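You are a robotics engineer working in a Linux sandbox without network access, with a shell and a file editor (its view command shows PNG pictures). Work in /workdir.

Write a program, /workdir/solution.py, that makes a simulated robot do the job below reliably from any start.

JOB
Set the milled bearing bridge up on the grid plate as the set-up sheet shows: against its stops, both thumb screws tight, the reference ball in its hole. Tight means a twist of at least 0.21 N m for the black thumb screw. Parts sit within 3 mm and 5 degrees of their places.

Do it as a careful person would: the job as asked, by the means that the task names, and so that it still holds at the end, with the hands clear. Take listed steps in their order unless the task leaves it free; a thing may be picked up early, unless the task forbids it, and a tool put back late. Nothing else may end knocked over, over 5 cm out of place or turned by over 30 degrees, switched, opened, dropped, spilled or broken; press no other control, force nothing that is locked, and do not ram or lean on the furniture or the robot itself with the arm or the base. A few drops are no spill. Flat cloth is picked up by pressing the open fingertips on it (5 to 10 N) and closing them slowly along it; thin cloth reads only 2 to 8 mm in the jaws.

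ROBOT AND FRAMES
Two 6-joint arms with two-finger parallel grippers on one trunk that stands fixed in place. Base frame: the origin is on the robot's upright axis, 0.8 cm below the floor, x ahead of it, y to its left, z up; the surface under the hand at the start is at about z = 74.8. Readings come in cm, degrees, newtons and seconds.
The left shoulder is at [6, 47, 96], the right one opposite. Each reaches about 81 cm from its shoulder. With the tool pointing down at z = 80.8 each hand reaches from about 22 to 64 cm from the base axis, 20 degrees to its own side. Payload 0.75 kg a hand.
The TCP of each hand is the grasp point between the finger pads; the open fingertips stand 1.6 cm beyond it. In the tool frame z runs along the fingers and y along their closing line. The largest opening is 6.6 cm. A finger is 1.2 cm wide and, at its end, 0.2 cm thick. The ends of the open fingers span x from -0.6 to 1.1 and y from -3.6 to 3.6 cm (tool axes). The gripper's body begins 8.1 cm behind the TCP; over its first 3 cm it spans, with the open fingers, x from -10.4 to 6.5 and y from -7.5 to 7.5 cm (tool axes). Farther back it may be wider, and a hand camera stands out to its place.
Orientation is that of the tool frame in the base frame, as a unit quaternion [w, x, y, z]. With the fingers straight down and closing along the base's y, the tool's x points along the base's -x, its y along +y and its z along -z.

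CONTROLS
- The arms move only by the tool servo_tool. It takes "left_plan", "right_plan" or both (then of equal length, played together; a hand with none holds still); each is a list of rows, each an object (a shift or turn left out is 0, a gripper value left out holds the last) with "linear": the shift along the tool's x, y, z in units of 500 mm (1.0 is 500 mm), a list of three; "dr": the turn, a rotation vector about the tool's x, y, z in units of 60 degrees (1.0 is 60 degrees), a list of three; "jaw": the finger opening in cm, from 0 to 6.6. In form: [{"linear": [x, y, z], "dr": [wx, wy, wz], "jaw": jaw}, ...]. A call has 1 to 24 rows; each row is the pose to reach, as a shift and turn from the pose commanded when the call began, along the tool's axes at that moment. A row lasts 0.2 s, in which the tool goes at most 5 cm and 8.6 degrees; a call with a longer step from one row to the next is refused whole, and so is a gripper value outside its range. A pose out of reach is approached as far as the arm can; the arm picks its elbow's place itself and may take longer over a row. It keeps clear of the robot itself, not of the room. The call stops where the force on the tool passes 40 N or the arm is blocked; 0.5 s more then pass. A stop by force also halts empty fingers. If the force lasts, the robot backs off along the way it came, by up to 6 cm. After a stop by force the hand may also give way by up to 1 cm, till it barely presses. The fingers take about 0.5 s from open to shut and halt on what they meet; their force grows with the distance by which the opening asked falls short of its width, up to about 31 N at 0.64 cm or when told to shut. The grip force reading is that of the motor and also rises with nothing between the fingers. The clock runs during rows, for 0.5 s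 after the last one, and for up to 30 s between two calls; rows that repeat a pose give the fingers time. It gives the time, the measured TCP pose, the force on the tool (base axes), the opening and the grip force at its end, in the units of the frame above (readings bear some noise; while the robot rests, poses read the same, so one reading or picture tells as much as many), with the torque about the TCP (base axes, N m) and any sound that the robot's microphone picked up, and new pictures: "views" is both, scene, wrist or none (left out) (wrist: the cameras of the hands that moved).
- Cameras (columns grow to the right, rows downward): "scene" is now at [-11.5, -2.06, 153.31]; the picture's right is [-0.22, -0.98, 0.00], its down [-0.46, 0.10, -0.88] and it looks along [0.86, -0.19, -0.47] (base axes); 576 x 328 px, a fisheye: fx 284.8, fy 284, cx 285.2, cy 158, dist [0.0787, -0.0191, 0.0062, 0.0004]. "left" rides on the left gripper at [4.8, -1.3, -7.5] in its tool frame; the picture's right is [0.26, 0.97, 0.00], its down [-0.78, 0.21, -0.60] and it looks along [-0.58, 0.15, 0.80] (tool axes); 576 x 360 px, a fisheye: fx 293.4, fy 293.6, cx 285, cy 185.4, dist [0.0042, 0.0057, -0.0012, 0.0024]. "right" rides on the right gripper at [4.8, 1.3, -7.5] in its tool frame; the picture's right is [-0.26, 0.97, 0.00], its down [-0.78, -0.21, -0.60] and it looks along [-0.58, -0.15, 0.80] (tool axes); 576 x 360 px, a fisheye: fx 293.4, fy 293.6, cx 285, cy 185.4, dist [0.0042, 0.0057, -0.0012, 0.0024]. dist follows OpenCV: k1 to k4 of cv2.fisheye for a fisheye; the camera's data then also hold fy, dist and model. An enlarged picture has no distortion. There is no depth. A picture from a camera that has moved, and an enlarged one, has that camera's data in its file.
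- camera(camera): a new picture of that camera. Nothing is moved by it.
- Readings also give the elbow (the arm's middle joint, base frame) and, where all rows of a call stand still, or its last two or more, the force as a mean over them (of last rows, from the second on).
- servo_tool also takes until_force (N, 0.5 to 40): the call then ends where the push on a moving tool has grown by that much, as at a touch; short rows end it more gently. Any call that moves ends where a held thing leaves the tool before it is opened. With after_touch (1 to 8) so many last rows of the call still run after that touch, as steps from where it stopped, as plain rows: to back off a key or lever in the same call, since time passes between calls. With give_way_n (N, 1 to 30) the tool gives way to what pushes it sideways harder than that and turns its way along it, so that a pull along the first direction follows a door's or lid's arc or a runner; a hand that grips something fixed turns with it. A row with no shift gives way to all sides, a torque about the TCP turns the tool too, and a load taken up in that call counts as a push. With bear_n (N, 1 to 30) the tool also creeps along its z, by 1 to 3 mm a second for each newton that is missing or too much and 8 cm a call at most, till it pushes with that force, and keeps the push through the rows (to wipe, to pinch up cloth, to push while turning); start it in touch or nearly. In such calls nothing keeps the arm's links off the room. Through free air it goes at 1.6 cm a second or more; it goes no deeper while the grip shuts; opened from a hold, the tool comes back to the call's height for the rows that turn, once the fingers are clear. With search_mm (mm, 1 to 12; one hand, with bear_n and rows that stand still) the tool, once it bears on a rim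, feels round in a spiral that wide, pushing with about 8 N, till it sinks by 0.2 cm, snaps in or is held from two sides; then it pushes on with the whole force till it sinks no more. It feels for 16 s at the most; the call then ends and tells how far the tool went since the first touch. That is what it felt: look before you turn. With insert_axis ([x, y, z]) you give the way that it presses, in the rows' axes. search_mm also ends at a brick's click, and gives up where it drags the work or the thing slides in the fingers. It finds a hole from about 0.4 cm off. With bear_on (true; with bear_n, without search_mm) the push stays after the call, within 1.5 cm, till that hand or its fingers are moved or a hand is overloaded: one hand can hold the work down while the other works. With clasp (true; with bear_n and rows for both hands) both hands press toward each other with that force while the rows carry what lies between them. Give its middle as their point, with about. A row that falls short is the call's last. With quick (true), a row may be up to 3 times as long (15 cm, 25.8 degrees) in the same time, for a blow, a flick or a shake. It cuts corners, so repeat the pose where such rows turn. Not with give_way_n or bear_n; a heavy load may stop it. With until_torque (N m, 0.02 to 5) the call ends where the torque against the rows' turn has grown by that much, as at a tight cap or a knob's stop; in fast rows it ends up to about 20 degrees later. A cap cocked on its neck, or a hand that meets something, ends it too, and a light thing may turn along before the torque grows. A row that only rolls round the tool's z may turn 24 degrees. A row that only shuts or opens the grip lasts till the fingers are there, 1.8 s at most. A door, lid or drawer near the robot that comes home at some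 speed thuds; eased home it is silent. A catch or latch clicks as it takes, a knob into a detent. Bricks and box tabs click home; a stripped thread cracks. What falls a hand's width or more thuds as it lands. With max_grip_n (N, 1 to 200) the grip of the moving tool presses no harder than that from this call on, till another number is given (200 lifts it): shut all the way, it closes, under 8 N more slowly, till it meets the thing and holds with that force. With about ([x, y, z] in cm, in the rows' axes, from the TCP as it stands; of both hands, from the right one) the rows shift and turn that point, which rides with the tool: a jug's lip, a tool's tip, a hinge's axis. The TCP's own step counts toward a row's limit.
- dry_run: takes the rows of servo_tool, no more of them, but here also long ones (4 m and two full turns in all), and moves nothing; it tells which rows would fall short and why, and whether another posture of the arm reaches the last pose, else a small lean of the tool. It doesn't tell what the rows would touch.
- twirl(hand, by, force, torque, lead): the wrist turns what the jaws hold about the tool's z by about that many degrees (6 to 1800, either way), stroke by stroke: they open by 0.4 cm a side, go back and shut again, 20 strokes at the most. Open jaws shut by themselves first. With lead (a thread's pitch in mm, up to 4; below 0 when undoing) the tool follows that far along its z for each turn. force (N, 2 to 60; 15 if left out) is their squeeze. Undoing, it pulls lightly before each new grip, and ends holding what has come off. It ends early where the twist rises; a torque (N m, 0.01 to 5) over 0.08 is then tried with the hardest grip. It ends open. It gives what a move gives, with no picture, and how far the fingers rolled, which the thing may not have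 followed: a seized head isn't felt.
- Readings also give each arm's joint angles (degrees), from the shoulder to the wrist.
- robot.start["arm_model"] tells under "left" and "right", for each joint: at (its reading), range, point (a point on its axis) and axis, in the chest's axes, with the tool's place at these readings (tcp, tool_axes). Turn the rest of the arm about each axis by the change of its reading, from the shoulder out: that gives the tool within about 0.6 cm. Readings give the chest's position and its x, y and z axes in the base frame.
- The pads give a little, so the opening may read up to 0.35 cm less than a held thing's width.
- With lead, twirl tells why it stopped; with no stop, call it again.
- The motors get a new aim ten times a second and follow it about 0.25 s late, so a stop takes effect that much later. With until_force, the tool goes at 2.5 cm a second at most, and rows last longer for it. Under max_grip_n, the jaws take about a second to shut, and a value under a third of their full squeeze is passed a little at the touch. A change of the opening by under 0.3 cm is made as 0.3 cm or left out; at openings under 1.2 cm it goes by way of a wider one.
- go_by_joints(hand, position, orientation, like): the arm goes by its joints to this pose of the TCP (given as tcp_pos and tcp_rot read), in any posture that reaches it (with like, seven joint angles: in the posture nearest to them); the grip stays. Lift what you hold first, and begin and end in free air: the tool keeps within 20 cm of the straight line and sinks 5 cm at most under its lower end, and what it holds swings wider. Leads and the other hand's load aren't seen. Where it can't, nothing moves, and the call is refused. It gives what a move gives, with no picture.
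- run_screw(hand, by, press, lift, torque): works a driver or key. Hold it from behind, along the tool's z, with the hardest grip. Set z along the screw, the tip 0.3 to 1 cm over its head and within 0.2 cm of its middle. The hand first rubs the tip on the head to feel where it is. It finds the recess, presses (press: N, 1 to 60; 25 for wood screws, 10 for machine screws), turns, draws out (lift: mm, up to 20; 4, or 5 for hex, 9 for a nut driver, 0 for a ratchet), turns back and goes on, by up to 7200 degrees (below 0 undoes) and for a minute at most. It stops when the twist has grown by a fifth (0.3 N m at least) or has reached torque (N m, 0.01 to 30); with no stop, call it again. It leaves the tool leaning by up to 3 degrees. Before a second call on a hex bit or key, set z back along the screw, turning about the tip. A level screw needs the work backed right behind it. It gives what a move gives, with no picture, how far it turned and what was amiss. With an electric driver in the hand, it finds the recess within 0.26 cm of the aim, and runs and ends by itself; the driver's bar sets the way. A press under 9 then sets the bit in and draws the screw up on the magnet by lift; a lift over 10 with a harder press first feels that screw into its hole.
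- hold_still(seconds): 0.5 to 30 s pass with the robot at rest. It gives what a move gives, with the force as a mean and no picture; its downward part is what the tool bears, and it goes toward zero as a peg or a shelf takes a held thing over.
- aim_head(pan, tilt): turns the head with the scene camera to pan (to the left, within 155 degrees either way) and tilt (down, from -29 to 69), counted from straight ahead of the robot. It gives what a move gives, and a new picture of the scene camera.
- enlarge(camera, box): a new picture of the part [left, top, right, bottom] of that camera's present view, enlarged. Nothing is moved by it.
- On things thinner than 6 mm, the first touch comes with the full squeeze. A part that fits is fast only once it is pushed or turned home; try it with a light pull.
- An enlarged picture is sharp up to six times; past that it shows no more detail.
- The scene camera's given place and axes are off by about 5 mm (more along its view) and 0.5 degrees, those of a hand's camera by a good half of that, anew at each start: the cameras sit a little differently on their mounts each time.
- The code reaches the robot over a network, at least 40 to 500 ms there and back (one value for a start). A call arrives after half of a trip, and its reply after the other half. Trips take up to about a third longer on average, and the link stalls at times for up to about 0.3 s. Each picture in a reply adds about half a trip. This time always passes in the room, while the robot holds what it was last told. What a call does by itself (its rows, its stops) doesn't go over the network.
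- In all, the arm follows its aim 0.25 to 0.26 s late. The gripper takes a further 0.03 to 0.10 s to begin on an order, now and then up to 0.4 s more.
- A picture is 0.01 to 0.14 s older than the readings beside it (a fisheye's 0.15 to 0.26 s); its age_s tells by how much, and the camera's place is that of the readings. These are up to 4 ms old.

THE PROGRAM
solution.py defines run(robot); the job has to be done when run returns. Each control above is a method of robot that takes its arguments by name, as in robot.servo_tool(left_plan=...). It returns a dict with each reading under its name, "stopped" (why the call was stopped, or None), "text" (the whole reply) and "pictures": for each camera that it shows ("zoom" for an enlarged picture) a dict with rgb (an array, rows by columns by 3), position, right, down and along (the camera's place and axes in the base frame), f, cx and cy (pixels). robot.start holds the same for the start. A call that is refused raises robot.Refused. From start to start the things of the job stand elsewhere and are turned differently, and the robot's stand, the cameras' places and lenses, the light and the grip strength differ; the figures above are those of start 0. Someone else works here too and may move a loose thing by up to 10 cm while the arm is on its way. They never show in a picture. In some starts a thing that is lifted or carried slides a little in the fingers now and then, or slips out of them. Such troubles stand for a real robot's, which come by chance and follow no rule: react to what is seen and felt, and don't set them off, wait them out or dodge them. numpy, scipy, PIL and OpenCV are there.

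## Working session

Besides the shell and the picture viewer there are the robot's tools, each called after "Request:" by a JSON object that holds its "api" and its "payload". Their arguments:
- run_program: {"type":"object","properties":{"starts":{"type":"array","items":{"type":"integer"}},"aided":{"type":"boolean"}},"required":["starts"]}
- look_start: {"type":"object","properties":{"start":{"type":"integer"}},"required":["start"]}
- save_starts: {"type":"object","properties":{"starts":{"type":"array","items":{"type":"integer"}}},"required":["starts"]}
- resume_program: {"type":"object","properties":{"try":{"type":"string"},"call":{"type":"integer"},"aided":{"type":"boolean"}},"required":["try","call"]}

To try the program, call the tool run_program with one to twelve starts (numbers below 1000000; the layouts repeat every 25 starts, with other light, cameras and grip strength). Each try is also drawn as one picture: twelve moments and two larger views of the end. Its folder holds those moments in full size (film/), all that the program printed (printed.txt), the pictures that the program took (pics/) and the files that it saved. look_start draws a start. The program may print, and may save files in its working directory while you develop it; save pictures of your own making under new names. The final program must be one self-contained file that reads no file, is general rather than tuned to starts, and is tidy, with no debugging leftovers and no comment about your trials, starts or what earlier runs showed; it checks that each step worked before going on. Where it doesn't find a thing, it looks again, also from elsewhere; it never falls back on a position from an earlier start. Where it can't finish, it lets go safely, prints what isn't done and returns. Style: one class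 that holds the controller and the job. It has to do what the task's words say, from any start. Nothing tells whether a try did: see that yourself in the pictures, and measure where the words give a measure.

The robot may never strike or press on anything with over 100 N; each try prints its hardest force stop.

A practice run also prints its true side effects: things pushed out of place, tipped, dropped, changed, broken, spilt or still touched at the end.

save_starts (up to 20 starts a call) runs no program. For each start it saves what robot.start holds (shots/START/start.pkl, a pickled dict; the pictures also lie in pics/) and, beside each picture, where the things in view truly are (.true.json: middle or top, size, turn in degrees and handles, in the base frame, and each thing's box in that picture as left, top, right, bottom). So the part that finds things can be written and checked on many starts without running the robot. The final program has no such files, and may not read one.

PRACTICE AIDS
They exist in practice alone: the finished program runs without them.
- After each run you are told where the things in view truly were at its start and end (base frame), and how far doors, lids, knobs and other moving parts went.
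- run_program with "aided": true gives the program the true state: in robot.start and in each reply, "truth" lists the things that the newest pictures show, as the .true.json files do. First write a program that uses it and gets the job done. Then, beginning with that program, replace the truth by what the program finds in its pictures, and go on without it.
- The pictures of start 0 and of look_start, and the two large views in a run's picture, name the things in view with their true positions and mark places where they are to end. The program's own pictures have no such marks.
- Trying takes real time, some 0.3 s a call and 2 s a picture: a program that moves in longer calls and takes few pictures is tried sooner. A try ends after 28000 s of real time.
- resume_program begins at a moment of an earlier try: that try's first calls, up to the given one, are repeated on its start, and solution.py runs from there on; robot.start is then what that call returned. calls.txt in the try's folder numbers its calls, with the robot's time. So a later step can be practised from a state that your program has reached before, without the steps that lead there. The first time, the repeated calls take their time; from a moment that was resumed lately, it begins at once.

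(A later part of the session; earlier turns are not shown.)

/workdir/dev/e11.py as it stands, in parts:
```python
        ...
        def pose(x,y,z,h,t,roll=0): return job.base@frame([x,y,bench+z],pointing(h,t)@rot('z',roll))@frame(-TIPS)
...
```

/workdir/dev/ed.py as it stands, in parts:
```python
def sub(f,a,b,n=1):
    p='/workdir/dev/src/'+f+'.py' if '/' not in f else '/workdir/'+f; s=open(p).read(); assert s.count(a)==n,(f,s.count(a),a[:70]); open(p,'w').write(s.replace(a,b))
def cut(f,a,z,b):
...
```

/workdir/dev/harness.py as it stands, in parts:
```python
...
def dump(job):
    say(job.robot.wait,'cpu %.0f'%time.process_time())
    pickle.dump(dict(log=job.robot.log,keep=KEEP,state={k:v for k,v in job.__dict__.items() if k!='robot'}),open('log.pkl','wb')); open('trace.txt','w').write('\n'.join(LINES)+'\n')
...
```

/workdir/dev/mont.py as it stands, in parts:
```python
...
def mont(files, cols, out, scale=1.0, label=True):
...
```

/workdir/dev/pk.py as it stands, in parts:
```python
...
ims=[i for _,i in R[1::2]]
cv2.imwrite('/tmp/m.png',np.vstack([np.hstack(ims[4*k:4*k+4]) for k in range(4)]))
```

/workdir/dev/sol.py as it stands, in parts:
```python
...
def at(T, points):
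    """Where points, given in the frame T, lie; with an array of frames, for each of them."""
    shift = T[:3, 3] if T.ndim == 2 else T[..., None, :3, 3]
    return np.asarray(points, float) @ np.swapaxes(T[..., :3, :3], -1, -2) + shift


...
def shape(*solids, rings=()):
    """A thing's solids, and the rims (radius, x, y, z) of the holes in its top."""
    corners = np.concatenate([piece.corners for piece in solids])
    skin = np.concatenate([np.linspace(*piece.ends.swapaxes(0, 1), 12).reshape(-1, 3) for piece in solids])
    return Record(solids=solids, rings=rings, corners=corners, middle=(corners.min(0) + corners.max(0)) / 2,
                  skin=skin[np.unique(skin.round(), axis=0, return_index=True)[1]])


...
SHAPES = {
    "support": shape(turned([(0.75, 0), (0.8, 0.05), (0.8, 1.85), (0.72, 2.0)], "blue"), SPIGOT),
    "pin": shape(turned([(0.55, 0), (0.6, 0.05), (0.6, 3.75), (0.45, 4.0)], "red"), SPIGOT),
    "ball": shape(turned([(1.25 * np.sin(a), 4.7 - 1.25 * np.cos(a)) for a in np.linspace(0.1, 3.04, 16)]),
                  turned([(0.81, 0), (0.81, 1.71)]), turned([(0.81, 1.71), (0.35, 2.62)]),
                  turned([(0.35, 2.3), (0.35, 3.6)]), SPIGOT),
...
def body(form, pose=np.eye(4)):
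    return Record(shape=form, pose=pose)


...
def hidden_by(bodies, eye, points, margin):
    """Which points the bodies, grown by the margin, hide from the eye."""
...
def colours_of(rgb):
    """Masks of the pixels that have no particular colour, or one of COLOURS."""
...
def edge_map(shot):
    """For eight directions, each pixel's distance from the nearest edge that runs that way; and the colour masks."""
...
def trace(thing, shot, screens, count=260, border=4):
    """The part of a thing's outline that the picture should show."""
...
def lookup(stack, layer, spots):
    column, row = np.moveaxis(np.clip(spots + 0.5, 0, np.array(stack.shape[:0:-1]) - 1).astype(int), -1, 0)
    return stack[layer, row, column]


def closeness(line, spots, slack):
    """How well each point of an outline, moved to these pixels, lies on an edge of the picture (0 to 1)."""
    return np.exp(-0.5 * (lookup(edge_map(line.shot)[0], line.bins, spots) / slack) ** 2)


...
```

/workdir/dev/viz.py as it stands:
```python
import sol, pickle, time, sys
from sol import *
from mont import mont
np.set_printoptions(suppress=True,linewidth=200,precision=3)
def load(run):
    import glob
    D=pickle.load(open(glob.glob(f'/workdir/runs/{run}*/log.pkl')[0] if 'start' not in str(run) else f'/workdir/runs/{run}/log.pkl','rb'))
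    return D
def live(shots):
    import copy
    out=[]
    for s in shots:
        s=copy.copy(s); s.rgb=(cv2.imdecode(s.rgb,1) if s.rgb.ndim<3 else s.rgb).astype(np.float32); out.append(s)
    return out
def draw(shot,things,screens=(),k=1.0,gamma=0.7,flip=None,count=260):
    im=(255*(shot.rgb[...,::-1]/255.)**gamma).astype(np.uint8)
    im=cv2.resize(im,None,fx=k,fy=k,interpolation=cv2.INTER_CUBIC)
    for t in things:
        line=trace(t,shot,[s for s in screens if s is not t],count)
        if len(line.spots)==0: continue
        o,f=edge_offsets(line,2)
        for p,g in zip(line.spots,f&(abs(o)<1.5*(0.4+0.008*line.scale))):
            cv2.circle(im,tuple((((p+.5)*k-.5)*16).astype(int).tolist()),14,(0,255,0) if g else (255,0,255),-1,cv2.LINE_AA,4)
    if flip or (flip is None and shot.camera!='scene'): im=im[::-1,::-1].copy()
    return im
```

```bash
cd /workdir && cat dev/harness.py | head -120; cat dev/mont.py; grep -n "TROUBLE\|TAKE\|PUT\|fit" runs/050_start310/trace.txt | cut -c1-200 | head -110
```

```text
# ================= development harness
import pickle, time, traceback, copy, builtins
np.set_printoptions(suppress=True, linewidth=220, precision=2)
LINES=[]
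def say(*a): LINES.append(' '.join(str(x) for x in a))
class Logged:
    def __init__(s, robot, n0=0): s.robot=robot; s.start=robot.start; s.Refused=robot.Refused; s.log=[]; s.n=n0; s.last=dict(robot.start); s.wait={}
    def __getattr__(s, name):
        def f(**kw):
            t=time.time(); s.n+=1; r=getattr(s.robot,name)(**kw); s.last.update(r); w=s.wait.setdefault(name,[0,0]); w[0]+=1; w[1]=round(w[1]+time.time()-t,1)
            s.log.append(dict(name=name,kw=kw,r={k:v for k,v in r.items() if k!='pictures'},n=s.n))
            extra=[l for l in r['text'].split('\n') if not l.startswith(('time_s','left_','right_','chest','head pan','left joints','right joints','stops so far'))]
            if (extra and name=='servo_tool') or r['stopped']: say('   !!#%d'%s.n,name,str(r['stopped'])[:70],[x for x in extra if not x.startswith('stop')])
            return r
        return f
KEEP=[]
def keep(tag,job,**kw):
    def small(v):
        if isinstance(v,(list,tuple)): return [small(x) for x in v]
        if hasattr(v,'rgb'):
            v=copy.copy(v); v.rgb=cv2.imencode('.jpg',v.rgb.astype(np.uint8),[1,97])[1]; v.__dict__.pop('cache',None); return v
        if hasattr(v,'pose') and hasattr(v,'shape'): return body(v.shape,v.pose.copy())
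        return copy.deepcopy(v)
    KEEP.append(dict(tag=tag,n=job.robot.n,**{k:small(v) for k,v in kw.items()}))
def checkpoint(job,name):
    d={k:v for k,v in job.__dict__.items() if k!='robot'}
    pickle.dump((job.robot.n,d),open('cp_%s.pkl'%name,'wb')); say('CHECKPOINT',name,'call',job.robot.n,'t',job.robot.last['time_s'])
def restore(robot,path):
    n,d=pickle.load(open(path,'rb')); job=object.__new__(Dev); job.__dict__.update(d); job.robot=Logged(robot,n); job.note(robot.start); JOB.append(job)
    for p in job.parts: p.shape,p.grips=SHAPES[p.kind],grips_for(p.kind)
    return job
def dump(job):
    say(job.robot.wait,'cpu %.0f'%time.process_time())
    pickle.dump(dict(log=job.robot.log,keep=KEEP,state={k:v for k,v in job.__dict__.items() if k!='robot'}),open('log.pkl','wb')); open('trace.txt','w').write('\n'.join(LINES)+'\n')
JOB=[]; TAG=['']
_fit_body=fit_body
def fit_body(thing,shots,doubt,screens=(),pivot=None):
    f=_fit_body(thing,shots,doubt,screens,pivot)
    if TAG[0]:
        kind=[k for k in SHAPES if SHAPES[k] is thing.shape][0]; m=thing.shape.middle
        say('   fit[%d]'%len(KEEP),TAG[0],kind,'pose',f.pose[:3,3],'d',at(f.pose,m)-at(thing.pose,m),turn_vector(f.pose[:3,:3]@thing.pose[:3,:3].T).round(1),'merit %.2f'%f.merit)
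        keep(TAG[0],JOB[0],shots=shots,kind=kind,prior=thing.pose,pose=f.pose,doubt=doubt,screens=list(screens),pivot=pivot,merit=f.merit)
    return f
class Dev(SetUp):
    def st(s,arm,*a): say('  #%d'%s.robot.n,*a,'gap',arm.gap,'F',(s.base[:3,:3]@arm.wrench[:3]).round(0))
    def spot(s,arm,part,*a): TAG[0]='spot'; super().spot(arm,part,*a)
    def spot_in_hand(s,arm,part): TAG[0]='hand'; super().spot_in_hand(arm,part)
    def candidates(s,shot,part,count):
        TAG[0]='find' if part.last is not None else ''; t=time.process_time(); got=super().candidates(shot,part,count)
        if got: say('  #%d found'%s.robot.n,shot.camera,part.kind,'%.0fs'%(time.process_time()-t),*[six(g).round(1) for g in got])
        return got
    def confirm(s,part,shot): TAG[0]='confirm'; super().confirm(part,shot)
    def review(s,p):
        TAG[0]='review'; say('   gaps hand',stop_gaps(p.goal,p.pose)); super().review(p)
    def lay_down(s,arm): say('#%d LAY DOWN'%s.robot.n); super().lay_down(arm)
    def check_grid(s,arm):
        T=s.tool(arm); shot=super().check_grid(arm); m=match_grid(shot,*dark_spots(shot),shot.pose,(4,2))
        say('   grid',m and (int(m.used.sum()),round(float(m.error),2)),'shift',s.tool(arm)[:3,3]-T[:3,3]); return shot
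    def dip(s,arm,angle):
        T=s.tool(arm); super().dip(arm,angle); s.st(arm,'dip %.2f'%angle,s.tool(arm)[:3,3]-T[:3,3],'tip',at(s.tool(arm)@arm.load.in_hand,arm.load.shape.corners[:,2].min()*UP))
    def settle(s,arm,T,point,*a,**kw):
        misses=[]; g=s.glide
        def glide(*b,**k): g(*b,**k); m=at(T,point)-at(s.tool(arm),point); y=unit(T[:2,1]); misses.append(np.array([y@m[:2],y[1]*m[0]-y[0]*m[1],m[2]]))
        s.glide=glide
        try: super().settle(arm,T,point,*a,**kw)
        finally: del s.glide; s.st(arm,'settle',*misses,'turn',turn_vector(T[:3,:3]@s.tool(arm)[:3,:3].T).round(1),'q',arm.q.round(0))
    def sink(s,arm,height,*a,**k):
        T=s.tool(arm)
        try: super().sink(arm,height,*a,**k)
        finally: s.st(arm,'sink',s.tool(arm)[:3,3]-[*T[:2,3],height])
    def jaws(s,arm,jaw,**k):
        T=s.tool(arm); super().jaws(arm,jaw,**k); s.st(arm,'jaws',round(jaw,1),s.tool(arm)[:3,3]-T[:3,3])
    def take(s,a,part,g):
        say('#%d TAKE'%s.robot.n,part.kind,a.name,'tilt %.0f width %.1f cost %.1f'%(np.degrees(np.arccos(-g.pose[2,2])),g.width,g.cost),six(part.pose).round(1)); super().take(a,part,g)
    def put(s,a,part,P): say('#%d PUT'%s.robot.n,part.kind,six(P).round(1)); super().put(a,part,P)
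    def lay_against_stops(s,a,part): super().lay_against_stops(a,part); say('   gaps held',stop_gaps(part.goal,s.tool(a)@part.in_hand))
    def in_place(s,part):
        r=super().in_place(part)
        if part.kind=='bridge' and part.pose[2,3]>0: say('   gaps seen',stop_gaps(part.goal,part.pose),r)
        return r
    def stroke(s,part): a,g,h=super().stroke(part); say('#%d TURN'%s.robot.n,a.name,h[[0,-1]],'tilt %.0f'%np.degrees(np.arccos(-g.pose[2,2]))); return a,g,h
    def play(s,arm,rows,**k):
        T=s.tool(arm); r=super().play(arm,rows,**k)
        if 'until_torque' in k:
            tr=[t for t in s.robot.last.get('truth',[]) if 'screw' in t['name']]; tr=sorted(tr,key=lambda t:length(t['centre']-arm.told[:3,3]))[:1]
            say('    #%d stroke'%s.robot.n,round(k['until_torque'],2),r,'turned %.0f'%turn_vector(s.tool(arm)[:3,:3]@T[:3,:3].T)[2],arm.wrench[3:],s.robot.last[arm.name+'_finger_force'],[(t['yaw'],t['centre'][2]) for t in tr])
        return r
    def recover(s,*a): say('#%d TROUBLE'%s.robot.n,traceback.format_exc().split('\n')[-2]); super().recover(*a)
def steps(job,first,last=12):
    try:
        if first<0: job.prepare(); say('plate',six(inverse(job.base)),[len(a.views) for a in job.arms]); checkpoint(job,'p')
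        for k in range(max(first,0),last):
            job.step(SHEET[k][0],SHEET[k][2]); checkpoint(job,k)
    except Exception: print(traceback.format_exc()[-900:])
    dump(job)
import sys, cv2, numpy as np
def mont(files, cols, out, scale=1.0, label=True):
    ims=[]
    for f in files:
        im=cv2.imread(f) if isinstance(f,str) else f
        if scale!=1: im=cv2.resize(im,None,fx=scale,fy=scale,interpolation=cv2.INTER_CUBIC if scale>1 else cv2.INTER_AREA)
        if label and isinstance(f,str): cv2.putText(im,f[-32:],(3,12),0,0.4,(0,0,255),1)
        ims.append(im)
    h=max(i.shape[0] for i in ims); w=max(i.shape[1] for i in ims)
    rows=(len(ims)+cols-1)//cols
    M=np.zeros((rows*h,cols*w,3),np.uint8)
    for k,i in enumerate(ims):
        M[(k//cols)*h:(k//cols)*h+i.shape[0],(k%cols)*w:(k%cols)*w+i.shape[1]]=i
    cv2.imwrite(out,M)
if __name__=='__main__':
    mont(sys.argv[4:],int(sys.argv[1]),sys.argv[3],float(sys.argv[2]))
10:#49 TAKE support left tilt 38 width 1.6 cost 1.2 [-29.6   1.5  -0.3   0.    0.   -0.3]
11:   fit[0] spot support pose [-29.7    1.32  -0.19] d [-0.1  -0.17  0.11] [ 0.4  0.1 -0.4] merit 0.88
15:#57 PUT support [-4.5  0.   0.   0.   0.   0. ]
17:   fit[1] hand support pose [-4.54 -0.11  2.68] d [-0.02 -0.07  0.06] [-2.2 -0.6 -0. ] merit 0.95
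21:   fit[2] spot support pose [-4.53  0.07  0.  ] d [-0.03  0.06  0.  ] [ 0.2 -0.1 -0.3] merit 0.98
23:#67 TAKE support left tilt 30 width 1.6 cost 0.8 [-25.4  -3.3  -0.3   0.    0.   -0.9]
24:   fit[3] spot support pose [-25.47  -3.44  -0.22] d [-0.08 -0.11  0.08] [ 0.3  0.1 -0.3] merit 0.96
28:#73 PUT support [-4.5 -6.   0.   0.   0.   0. ]
30:   fit[4] hand support pose [-4.32 -6.18  2.62] d [-0.05 -0.1   0.04] [-1.1 -0.4 -0.1] merit 0.96
34:   fit[5] spot support pose [-4.51 -5.96 -0.05] d [-0.01  0.04 -0.05] [ 0.3 -0.  -0.6] merit 0.98
35:#82 TAKE support right tilt 30 width 1.6 cost 0.8 [-4.5 -6.  -0.   0.3 -0.  -0.6]
36:   fit[6] spot support pose [-4.55 -5.99  0.01] d [-0.03 -0.04  0.06] [-0.2  0.2 -0.2] merit 0.98
40:#94 PUT support [4.5 0.  0.  0.  0.  0. ]
42:   fit[7] hand support pose [ 4.5  -0.    2.33] d [ 0.01  0.   -0.03] [ 0.8 -0.2 -0.1] merit 0.96
47:   fit[8] spot support pose [4.51 0.03 0.01] d [0.01 0.03 0.01] [ 0.3  0.2 -1.2] merit 0.98
49:#103 TAKE support left tilt 38 width 1.6 cost 1.2 [-33.8  -3.3  -0.3   0.    0.    0.1]
50:   fit[9] spot support pose [-33.9   -3.46  -0.22] d [-0.09 -0.14  0.08] [ 0.3  0.1 -0.2] merit 0.94
54:#114 PUT support [-1.5 -3.   0.   0.   0.   0. ]
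56:   fit[10] hand support pose [-1.64 -2.9   2.69] d [-0.09 -0.03  0.06] [-0.3  0.4 -0.2] merit 0.94
60:   fit[11] spot support pose [-1.53 -2.96  0.01] d [-0.03  0.04  0.01] [ 0.2 -0.1  0.1] merit 0.98
62:#124 TAKE pin left tilt 45 width 1.2 cost 1.8 [-25.4   1.5  -0.3   0.    0.   -0.3]
63:   fit[12] spot pin pose [-25.48   1.36  -0.29] d [-0.09 -0.09  0.03] [-0.2  0.   0.3] merit 0.96
67:#131 PUT pin [-4.5  3.   0.   0.   0.   0. ]
69:   fit[13] hand pin pose [-4.38  2.86  2.75] d [-0.09 -0.04  0.06] [-1.3 -2.1 -0.3] merit 0.94
73:   fit[14] spot pin pose [-4.52  3.04 -0.03] d [-0.01  0.05 -0.03] [-0.3  0.4 -0.1] merit 0.97
75:#141 TAKE pin left tilt 18 width 1.2 cost 0.7 [-29.6  -3.4  -0.3   0.    0.   -1.7]
76:   fit[15] spot pin pose [-29.66  -3.32  -0.27] d [-0.07  0.03  0.04] [ 0.1 -0.  -0.6] merit 0.64
77:   fit[16] spot pin pose [-29.43  -2.83  -0.7 ] d [ 0.12  0.45 -0.39] [ 2.9 -1.6  1. ] merit 0.76
81:#148 PUT pin [-10.5  -6.    0.    0.    0.    0. ]
83:   fit[17] hand pin pose [-10.89  -6.02   2.65] d [-0.28 -0.11  0.02] [ 0.8  0.2 -0.2] merit 0.72
87:   fit[18] spot pin pose [-10.41  -5.92   0.05] d [0.09 0.07 0.05] [0.5 0.  0.1] merit 0.16
88:   fit[19] spot pin pose [-10.01  -5.29   0.41] d [0.45 0.59 0.4 ] [ 4.4 -1.4  0.5] merit 0.38
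89:   fit[20] spot pin pose [-9.8  -5.09  0.45] d [0.2  0.12 0.03] [ 3.3 -0.2  0.6] merit 0.47
90:#156 TAKE pin right tilt 38 width 1.2 cost 1.2 [-9.8 -5.1  0.4  7.6 -1.6  1. ]
91:   fit[21] spot pin pose [-9.3  -5.46  0.26] d [ 0.52 -0.38 -0.19] [0.4 0.5 0.3] merit 0.05
92:   fit[22] spot pin pose [-9.72 -7.2   0.19] d [ 0.09 -2.17 -0.27] [2.3 0.1 0.4] merit 0.00
93:   fit[23] spot pin pose [-7.68 -6.05  0.03] d [ 1.66 -0.61 -0.23] [0.9 1.4 0.8] merit 0.20
94:#164 TROUBLE RuntimeError: the pin is not where it was expected
96:   fit[24] find pin pose [-4.95 -1.6   4.36] d [-0.02  0.1   0.06] [ 0.3  0.2 -0.3] merit 0.63
97:   fit[25] find pin pose [-9.6  -4.98  0.56] d [-0.06 -0.08 -0.04] [-0.7 -0.6  2. ] merit 0.64
98:   fit[26] find pin pose [-9.65 -7.82  3.73] d [-0.06  0.01 -0.16] [-2.9  2.3  4.1] merit 0.62
99:   fit[27] find pin pose [-4.39  6.3   0.6 ] d [-0.08 -0.01 -0.04] [ 1.3  0.3 -2. ] merit 0.46
100:   fit[28] find pin pose [-9.14 -4.61  0.83] d [-0.05  0.17  0.06] [ 0.6  7.4 -1.7] merit 0.64
102:   fit[29] confirm pin pose [-9.67 -4.91  0.66] d [-0.07  0.07  0.09] [-0.1 -0.2 -0.2] merit 0.86
103:#174 TAKE pin left tilt 128 width 1.2 cost 6.3 [ -9.7  -4.9   0.7 -41.2  82.9  39.6]
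104:   fit[30] spot pin pose [-9.7  -5.01  0.62] d [-0.02 -0.1  -0.03] [-0.  -0.1  0. ] merit 0.92
108:#180 PUT pin [ -1.4 -16.   -1.4   0.   90.    0. ]
110:   fit[31] hand pin pose [ -1.46 -15.91   0.68] d [-0.02  0.09 -0.01] [ 0.6 -0.2  2. ] merit 0.90
113:   fit[32] spot pin pose [ -1.29 -16.13  -1.44] d [ 0.16 -0.08 -0.01] [-0.2  0.4  1.9] merit 0.90
114:#187 TAKE pin right tilt 52 width 1.2 cost 5.3 [ -1.3 -16.1  -1.4  -1.6  90.4   1.3]
115:   fit[33] spot pin pose [ -1.23 -16.2   -1.43] d [ 0.06 -0.08 -0.01] [-0.1  1.1 -0.4] merit 0.90
119:#198 PUT pin [4.5 3.  0.  0.  0.  0. ]
121:   fit[34] hand pin pose [3.51 3.49 3.61] d [-0.61  0.28  0.74] [ 7.2 13.2  0.2] merit 0.34
122:   fit[35] hand pin pose [2.39 4.2  3.26] d [-1.4   0.77  0.22] [16.5 27.7  0.2] merit 0.96
125:#207 TROUBLE RuntimeError: the right arm was stopped: stopped in row 9 (right hand): the held thing left the tool; the commanded pose is now the measured one
127:   fit[36] find pin pose [-4.93 -1.43  4.21] d [-0.03 -0.06 -0.09] [ 0.3  0.3 -0.4] merit 0.64
128:   fit[37] find pin pose [-4.39  6.3   0.6 ] d [-0.08 -0.01 -0.04] [ 1.4  0.4 -2. ] merit 0.45
129:   fit[38] find pin pose [-4.49  3.06  3.7 ] d [ 0.01  0.03 -0.04] [-2.6 -0.9 -5.5] merit 0.66
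130:   fit[39] find pin pose [3.25 9.03 3.84] d [0.28 0.04 0.07] [ 3.6  1.1 -6.7] merit 0.50
131:   fit[40] find pin pose [-4.84 -0.76  3.88] d [0.01 0.09 0.02] [-2.7 -0.4  4.8] merit 0.59
133:   fit[41] confirm pin pose [-4.46  3.55  3.39] d [-0.12  0.52 -0.43] [ 4.8 -0.8 -6.1] merit 0.16
134:   fit[42] confirm pin pose [-4.49  3.06  3.7 ] d [0. 0. 0.] [0. 0. 0.] merit 0.00
135:   fit[43] confirm pin pose [-4.09  4.99  2.28] d [ 0.09  1.52 -1.05] [ -2.4   0.5 -11.5] merit 0.14
136:   fit[44] confirm pin pose [-5.93  0.93  2.24] d [-1.01  2.35 -1.97] [ 0.2 -0.4 -0.2] merit 0.42
137:   fit[45] confirm pin pose [-4.86  2.5   0.4 ] d [ 0.09  4.   -3.81] [-2.8  0.8  2.2] merit 0.73
138:   fit[46] confirm pin pose [-5.14 -0.35  3.  ] d [-0.21  0.4  -0.86] [ 1.  -0.4 -3.5] merit 0.14
139:   fit[47] confirm pin pose [-4.84  2.54  0.69] d [ 0.62  3.1  -3.22] [ -0.2   2.5 -26.2] merit 0.42
140:   fit[48] confirm pin pose [-4.7   2.77  0.41] d [ 0.14  0.23 -0.32] [-0.9  1.1  0.1] merit 0.50
141:#222 TAKE pin left tilt 18 width 1.2 cost 0.7 [-33.8   1.5  -0.3   0.    0.    1.2]
142:   fit[49] spot pin pose [-33.93   1.45  -0.27] d [-0.13 -0.01  0.03] [ 0.1  0.2 -0.2] merit 0.96
146:#228 PUT pin [-10.5  -6.    0.    0.    0.    0. ]
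148:   fit[50] hand pin pose [-10.52  -5.98   2.62] d [-0.03 -0.03  0.05] [-0.3 -0.3 -0.2] merit 0.98
152:   fit[51] spot pin pose [-10.51  -5.93  -0.01] d [-0.01  0.06 -0.01] [ 0.1 -0.1  0.5] merit 0.98
153:#237 TAKE pin right tilt 38 width 1.2 cost 1.2 [-10.5  -5.9  -0.    0.1  -0.1   0.5]
154:   fit[52] spot pin pose [-10.57  -5.91  -0.07] d [-0.06  0.03 -0.06] [-0.3 -0.   0.2] merit 0.96
158:#249 PUT pin [4.5 3.  0.  0.  0.  0. ]
160:   fit[53] hand pin pose [4.65 2.98 2.67] d [ 0.02 -0.02  0.06] [ 0.4  0.2 -0. ] merit 0.95
167:   fit[54] spot pin pose [ 4.52  2.96 -0.07] d [ 0.02 -0.03 -0.07] [-0.3 -0.2 -0.1] merit 0.97
169:   fit[55] find pin pose [5.2  6.17 0.71] d [0.04 0.05 0.05] [ 2.1 -0.5 -2.3] merit 0.49
170:   fit[56] find pin pose [-4.9  -1.15  4.33] d [-0.02  0.06  0.02] [ 6.8 -0.4  0.4] merit 0.63
171:   fit[57] find pin pose [4.51 2.97 3.8 ] d [0.03 0.11 0.04] [-2.2 -2.2 -2.4] merit 0.66
172:   fit[58] find pin pose [ 3.6  -1.2   4.38] d [-0.05  0.16  0.07] [ 6.6 -1.6 -1.2] merit 0.63
173:   fit[59] find pin pose [-4.19  6.29  0.61] d [ 0.03 -0.02 -0.03] [ 1.4 -0.5  4.5] merit 0.43
175:   fit[60] confirm pin pose [4.3  3.76 3.07] d [ 0.2   0.78 -0.57] [-6.1  1.7 16.1] merit 0.16
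176:   fit[61] confirm pin pose [3.54 6.22 0.23] d [-0.26  3.28 -3.5 ] [-2.6 -0.6 28.4] merit 0.72
177:   fit[62] find pin pose [5.19 6.18 0.71] d [0.04 0.05 0.05] [ 2.1 -0.4 -2. ] merit 0.48
178:   fit[63] find pin pose [-4.93 -1.44  4.19] d [-0.03 -0.06 -0.11] [-0.2  0.3  0.2] merit 0.64
179:   fit[64] find pin pose [ 3.59 -1.19  4.37] d [-0.04  0.17  0.06] [ 6.8 -1.   0.2] merit 0.65
180:   fit[65] find pin pose [-4.19  6.29  0.61] d [ 0.03 -0.02 -0.03] [ 1.3 -0.5  4.6] merit 0.42
181:   fit[66] find pin pose [ 3.76 -0.61  3.82] d [-0.02  0.04 -0.05] [-3.  -1.2 -1.6] merit 0.57
183:   fit[67] confirm pin pose [ 5.11 -0.36  3.12] d [ 1.56  0.96 -1.24] [-5.6  1.4  0.4] merit 0.24
184:   fit[68] confirm pin pose [4.86 1.49 2.21] d [ 1.39  2.51 -2.19] [ 6.8  5.  -1.1] merit 0.46
185:   fit[69] confirm pin pose [4.86 1.49 2.21] d [0. 0. 0.] [0. 0. 0.] merit 0.00
186:   fit[70] confirm pin pose [-5.7   1.28  1.88] d [-0.83  2.64 -2.31] [ 3.3 -2.  -0.1] merit 0.41
187:   fit[71] confirm pin pose [-4.69  2.8   0.12] d [ 0.26  4.3  -4.08] [-2.   1.1  7.6] merit 0.80
188:   fit[72] find pin pose [5.2  6.26 0.66] d [ 0.03 -0.   -0.01] [ 2.4 -0.5 -2.3] merit 0.52
189:   fit[73] find pin pose [4.5  3.05 3.73] d [ 0.01  0.06 -0.02] [-2.3 -2.3 -2.4] merit 0.66
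190:   fit[74] find pin pose [ 3.57 -1.13  4.33] d [-0.06  0.12  0.02] [ 7.  -0.4 -0.7] merit 0.63
191:   fit[75] find pin pose [ 3.7  -0.72  3.93] d [-0.03  0.16  0.06] [-2.7 -0.1 -1.9] merit 0.54
192:   fit[76] find pin pose [ 5.69  8.66 -1.56] d [ 0.06 -0.09 -0.08] [-1.2  0.3 -1.1] merit 0.12
194:   fit[77] confirm pin pose [4.74 2.98 3.06] d [ 0.47 -0.1  -0.8 ] [ 5.1 -1.   9.5] merit 0.13
195:   fit[78] confirm pin pose [3.72 5.52 1.36] d [-0.09  2.49 -2.32] [-2.   2.5 27.5] merit 0.41
196:   fit[79] confirm pin pose [3.47 5.67 0.71] d [-0.15  0.18 -0.59] [-2.3 -0.9  4.3] merit 0.73
197:#297 TAKE pin right tilt 52 width 1.2 cost 6.7 [  3.5   5.7   0.7  51.3  71.9 -56.6]
198:   fit[80] spot pin pose [3.71 5.75 0.69] d [ 0.13  0.04 -0.03] [ 0.1 -0.1 -4.4] merit 0.73
202:#303 PUT pin [-7.5 -3.   0.   0.   0.   0. ]
204:   fit[81] hand pin pose [-7.32 -2.82  2.47] d [0.02 0.2  0.06] [ 0.4  0.3 -0.1] merit 0.53
205:   fit[82] hand pin pose [-7.24 -3.43  2.6 ] d [ 0.08 -0.18  0.18] [-9.  -0.7 -0.6] merit 0.55
206:   fit[83] hand pin pose [-7.25 -3.43  2.52] d [-0.02  0.03 -0.08] [-0.7 -0.3 -0. ] merit 0.53
210:   fit[84] spot pin pose [-7.57 -3.05 -0.03] d [-0.02 -0.04 -0.03] [-0.5  1.8  0.2] merit 0.37
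```

```bash
cd /workdir/dev && cat ../dev/src/*.py > sol.py && cat > /tmp/v1.py <<'E'
import sys; sys.path.insert(0,'/workdir/dev')
from viz import *
D=load('050_start310'); K=D['keep']
ims=[]
for i in (15,16,17,61,79,80,81,84):
    k=K[i]; s=live(k['shots'])[0]
    im=draw(s,[body(SHAPES[k['kind']],k['pose'])],k['screens'])
    m=colours_of(s.rgb)[2][::-1,::-1]
    im=cv2.resize(im,(400,400)); mm=cv2.resize((m*255).astype(np.uint8),(120,120))
    im[:120,:120]=mm[...,None]
    cv2.putText(im,'%d %.2f'%(i,k['merit']),(130,20),0,0.6,(0,255,255),1)
    ims.append(im)
mont(ims,4,'/tmp/m.png')
E
python3 /tmp/v1.py
```

```text
(no output)
```

View /tmp/m.png

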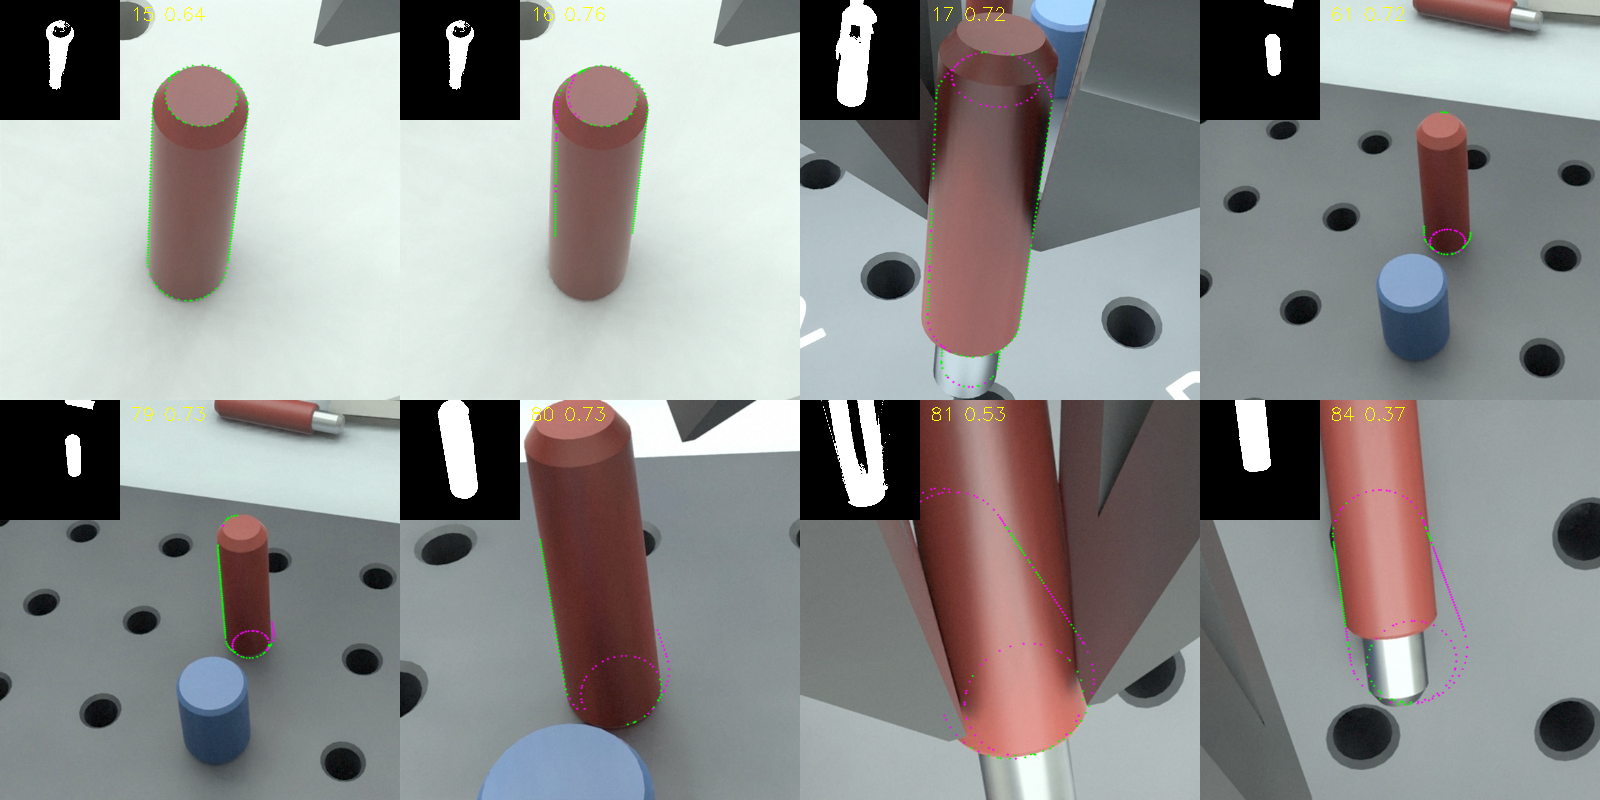

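```bash
cd /workdir/dev && cat > /tmp/v2.py <<'E'
import sys,glob; sys.path.insert(0,'/workdir/dev')
from viz import *
from multiprocessing import Pool
def one(path):
    D=pickle.load(open(path,'rb')); out=[]
    for i,k in enumerate(D['keep']):
        if k['tag'] not in('spot','hand','confirm'): continue
        s=live(k['shots'])[0]; form=SHAPES[k['kind']]; t=body(form,k['pose'])
        line=trace(t,s,k['screens'])
        if len(line.spots)<12: continue
        edges=closeness(line,line.spots,1.2+0.015*line.scale).mean()
        tinted=line.colours>0; f=-1; rich=-1; f2=-1
        if tinted.sum()>=5:
            within=(line.spots-line.normals*(0.2*line.scale*line.outward)[:,None])[tinted]
            f=lookup(edge_map(s)[1],line.colours[tinted],within).mean()
        same=[b for b in k['screens'] if len(b.shape.corners)==len(form.corners) and np.allclose(b.shape.corners,form.corners)]
        eye=s.pose[:3,3]
        gh=hidden_by(same,eye,eye+2*(at(k['pose'],form.skin)-eye),0.3).mean()
        out.append((path.split('/')[-2],i,k['tag'],k['kind'],round(k['merit'],2),round(edges,2),round(f,2),round(line.shown,2),round(gh,2)))
    return out
if __name__=='__main__':
    R=sum(Pool(6).map(one,sorted(glob.glob('/workdir/runs/049*/log.pkl')+glob.glob('/workdir/runs/050*/log.pkl'))),[])
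    pickle.dump(R,open('/tmp/R.pkl','wb'))
    print(len(R))
    for kind in SHAPES:
        A=np.array([r[4:] for r in R if r[3]==kind and r[5]>0.6 and r[2]!='confirm'])
        print(kind,len(A)); print(np.percentile(A,[0,2,10,50,98,100],axis=0).T)
    print([r for r in R if r[8]>0.3 and r[4]>0.42])
    print([r for r in R if r[5]>0.8 and 0<=r[6]<0.7])
E
nproc; time python3 /tmp/v2.py
```

```text
2
1466
support 273
[[0.53  0.77  0.92  0.96  0.99  0.99 ]
 [0.7   0.91  0.93  0.96  0.99  0.99 ]
 [0.43  0.51  0.69  1.    1.    1.   ]
 [0.53  0.594 0.65  0.68  0.78  0.82 ]
 [0.    0.    0.    0.    0.19  0.31 ]]
pin 283
[[0.58  0.726 0.93  0.96  0.984 0.99 ]
 [0.73  0.9   0.94  0.96  0.98  0.99 ]
 [0.35  0.63  0.872 1.    1.    1.   ]
 [0.38  0.519 0.62  0.71  0.82  0.85 ]
 [0.    0.    0.    0.    0.15  1.   ]]
ball 120
[[ 0.72   0.77   0.81   0.86   0.93   0.95 ]
 [ 0.71   0.748  0.8    0.86   0.93   0.95 ]
 [-1.    -1.    -1.    -1.    -1.    -1.   ]
 [ 0.28   0.414  0.48   0.6    0.716  0.73 ]
 [ 0.     0.     0.     0.     0.     0.   ]]
clamp 308
[[0.39  0.661 0.73  0.81  0.86  0.88 ]
 [0.63  0.66  0.73  0.8   0.86  0.88 ]
 [0.59  0.731 0.81  1.    1.    1.   ]
 [0.1   0.35  0.48  0.73  0.8   0.81 ]
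 [0.    0.    0.    0.    0.08  0.22 ]]
screw 313
[[0.38  0.547 0.64  0.7   0.86  0.89 ]
 [0.61  0.62  0.64  0.7   0.86  0.89 ]
 [0.33  0.568 0.96  1.    1.    1.   ]
 [0.4   0.4   0.41  0.47  0.7   0.73 ]
 [0.    0.    0.    0.    0.    0.13 ]]
bridge 91
[[ 0.64   0.65   0.67   0.74   0.85   0.85 ]
 [ 0.62   0.638  0.66   0.74   0.85   0.85 ]
 [-1.    -1.    -1.    -1.    -1.    -1.   ]
 [ 0.61   0.62   0.65   0.74   0.85   0.85 ]
 [ 0.     0.     0.     0.     0.     0.   ]]
[('050_start310', 45, 'confirm', 'pin', np.float64(0.73), np.float64(0.74), np.float64(0.97), np.float64(0.69), np.float64(1.0)), ('050_start310', 48, 'confirm', 'pin', np.float64(0.5), np.float64(0.52), np.float64(1.0), np.float64(0.35), np.float64(1.0)), ('050_start310', 61, 'confirm', 'pin', np.float64(0.72), np.float64(0.74), np.float64(1.0), np.float64(0.26), np.float64(1.0)), ('050_start310', 68, 'confirm', 'pin', np.float64(0.46), np.float64(0.46), np.float64(1.0), np.float64(0.75), np.float64(1.0)), ('050_start310', 71, 'confirm', 'pin', np.float64(0.8), np.float64(0.81), np.float64(1.0), np.float64(0.68), np.float64(1.0)), ('050_start310', 79, 'confirm', 'pin', np.float64(0.73), np.float64(0.74), np.float64(1.0), np.float64(0.49), np.float64(1.0)), ('050_start310', 80, 'spot', 'pin', np.float64(0.73), np.float64(0.73), np.float64(1.0), np.float64(0.38), np.float64(1.0)), ('050_start312', 10, 'hand', 'support', np.float64(0.94), np.float64(0.93), np.float64(1.0), np.float64(0.77), np.float64(0.31)), ('050_start34', 13, 'hand', 'support', np.float64(0.94), np.float64(0.94), np.float64(0.91), np.float64(0.75), np.float64(0.31))]
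[('049_start219', 0, 'spot', 'support', np.float64(0.93), np.float64(0.92), np.float64(0.69), np.float64(0.66), np.float64(0.0)), ('049_start30', 15, 'spot', 'support', np.float64(0.84), np.float64(0.94), np.float64(0.57), np.float64(0.68), np.float64(0.0)), ('049_start30', 16, 'hand', 'support', np.float64(0.84), np.float64(0.96), np.float64(0.55), np.float64(0.6), np.float64(0.0)), ('049_start30', 18, 'spot', 'support', np.float64(0.77), np.float64(0.95), np.float64(0.51), np.float64(0.68), np.float64(0.0)), ('049_start30', 21, 'spot', 'support', np.float64(0.76), np.float64(0.95), np.float64(0.5), np.float64(0.68), np.float64(0.0)), ('049_start30', 27, 'spot', 'pin', np.float64(0.59), np.float64(0.95), np.float64(0.36), np.float64(0.72), np.float64(0.0)), ('049_start30', 28, 'spot', 'pin', np.float64(0.58), np.float64(0.95), np.float64(0.36), np.float64(0.72), np.float64(0.0)), ('049_start30', 29, 'spot', 'pin', np.float64(0.58), np.float64(0.95), np.float64(0.35), np.float64(0.72), np.float64(0.0)), ('049_start300', 0, 'spot', 'support', np.float64(0.77), np.float64(0.92), np.float64(0.51), np.float64(0.68), np.float64(0.0)), ('049_start301', 10, 'hand', 'support', np.float64(0.96), np.float64(0.95), np.float64(0.69), np.float64(0.76), np.float64(0.0)), ('049_start302', 0, 'spot', 'support', np.float64(0.92), np.float64(0.94), np.float64(0.66), np.float64(0.66), np.float64(0.0)), ('049_start302', 3, 'spot', 'support', np.float64(0.95), np.float64(0.96), np.float64(0.66), np.float64(0.68), np.float64(0.0)), ('049_start302', 4, 'hand', 'support', np.float64(0.88), np.float64(0.98), np.float64(0.58), np.float64(0.68), np.float64(0.0)), ('049_start303', 40, 'hand', 'screw', np.float64(0.84), np.float64(0.84), np.float64(0.69), np.float64(0.64), np.float64(0.0)), ('049_start307',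 0, 'spot', 'support', np.float64(0.66), np.float64(0.93), np.float64(0.43), np.float64(0.65), np.float64(0.0)), ('049_start307', 1, 'spot', 'support', np.float64(0.67), np.float64(0.92), np.float64(0.43), np.float64(0.65), np.float64(0.0)), ('049_start307', 6, 'hand', 'support', np.float64(0.87), np.float64(0.95), np.float64(0.59), np.float64(0.73), np.float64(0.0)), ('049_start34', 6, 'spot', 'support', np.float64(0.84), np.float64(0.91), np.float64(0.6), np.float64(0.63), np.float64(0.0)), ('050_start306', 1, 'spot', 'support', np.float64(0.94), np.float64(0.94), np.float64(0.66), np.float64(0.68), np.float64(0.0)), ('050_start306', 2, 'hand', 'support', np.float64(0.88), np.float64(0.98), np.float64(0.57), np.float64(0.68), np.float64(0.0)), ('050_start306', 5, 'hand', 'support', np.float64(0.92), np.float64(0.93), np.float64(0.67), np.float64(0.75), np.float64(0.0)), ('050_start308', 0, 'spot', 'support', np.float64(0.87), np.float64(0.92), np.float64(0.64), np.float64(0.68), np.float64(0.0)), ('050_start308', 4, 'hand', 'support', np.float64(0.96), np.float64(0.97), np.float64(0.65), np.float64(0.6), np.float64(0.15)), ('050_start309', 0, 'spot', 'support', np.float64(0.73), np.float64(0.95), np.float64(0.5), np.float64(0.66), np.float64(0.0)), ('050_start309', 10, 'hand', 'support', np.float64(0.93), np.float64(0.93), np.float64(0.69), np.float64(0.73), np.float64(0.0)), ('050_start309', 24, 'spot', 'pin', np.float64(0.96), np.float64(0.96), np.float64(0.63), np.float64(0.71), np.float64(0.0)), ('050_start310', 0, 'spot', 'support', np.float64(0.88), np.float64(0.94), np.float64(0.59), np.float64(0.66), np.float64(0.0)), ('050_start310', 4, 'hand', 'support', np.float64(0.96), np.float64(0.96), np.float64(0.69), np.float64(0.76), np.float64(0.0)), ('050_start310',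 15, 'spot', 'pin', np.float64(0.64), np.float64(0.96), np.float64(0.4), np.float64(0.71), np.float64(0.0)), ('050_start311', 0, 'spot', 'support', np.float64(0.91), np.float64(0.94), np.float64(0.63), np.float64(0.53), np.float64(0.0)), ('050_start311', 1, 'hand', 'support', np.float64(0.86), np.float64(0.9), np.float64(0.64), np.float64(0.75), np.float64(0.0)), ('050_start311', 3, 'spot', 'support', np.float64(0.88), np.float64(0.94), np.float64(0.6), np.float64(0.68), np.float64(0.0)), ('050_start311', 35, 'hand', 'clamp', np.float64(0.79), np.float64(0.85), np.float64(0.59), np.float64(0.78), np.float64(0.0)), ('050_start313', 15, 'spot', 'pin', np.float64(0.98), np.float64(0.98), np.float64(0.64), np.float64(0.71), np.float64(0.0)), ('050_start313', 21, 'spot', 'pin', np.float64(0.67), np.float64(0.97), np.float64(0.46), np.float64(0.71), np.float64(0.0)), ('050_start316', 0, 'spot', 'support', np.float64(0.78), np.float64(0.93), np.float64(0.56), np.float64(0.68), np.float64(0.0)), ('050_start316', 3, 'spot', 'support', np.float64(0.95), np.float64(0.94), np.float64(0.69), np.float64(0.68), np.float64(0.0)), ('050_start316', 15, 'spot', 'pin', np.float64(0.91), np.float64(0.95), np.float64(0.63), np.float64(0.71), np.float64(0.0)), ('050_start316', 21, 'spot', 'pin', np.float64(0.91), np.float64(0.96), np.float64(0.63), np.float64(0.71), np.float64(0.0)), ('050_start317', 0, 'spot', 'support', np.float64(0.93), np.float64(0.94), np.float64(0.68), np.float64(0.68), np.float64(0.0)), ('050_start34', 0, 'spot', 'support', np.float64(0.86), np.float64(0.91), np.float64(0.61), np.float64(0.55), np.float64(0.0))]
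real	1m27.938s
user	2m45.534s
sys	0m2.061s
```

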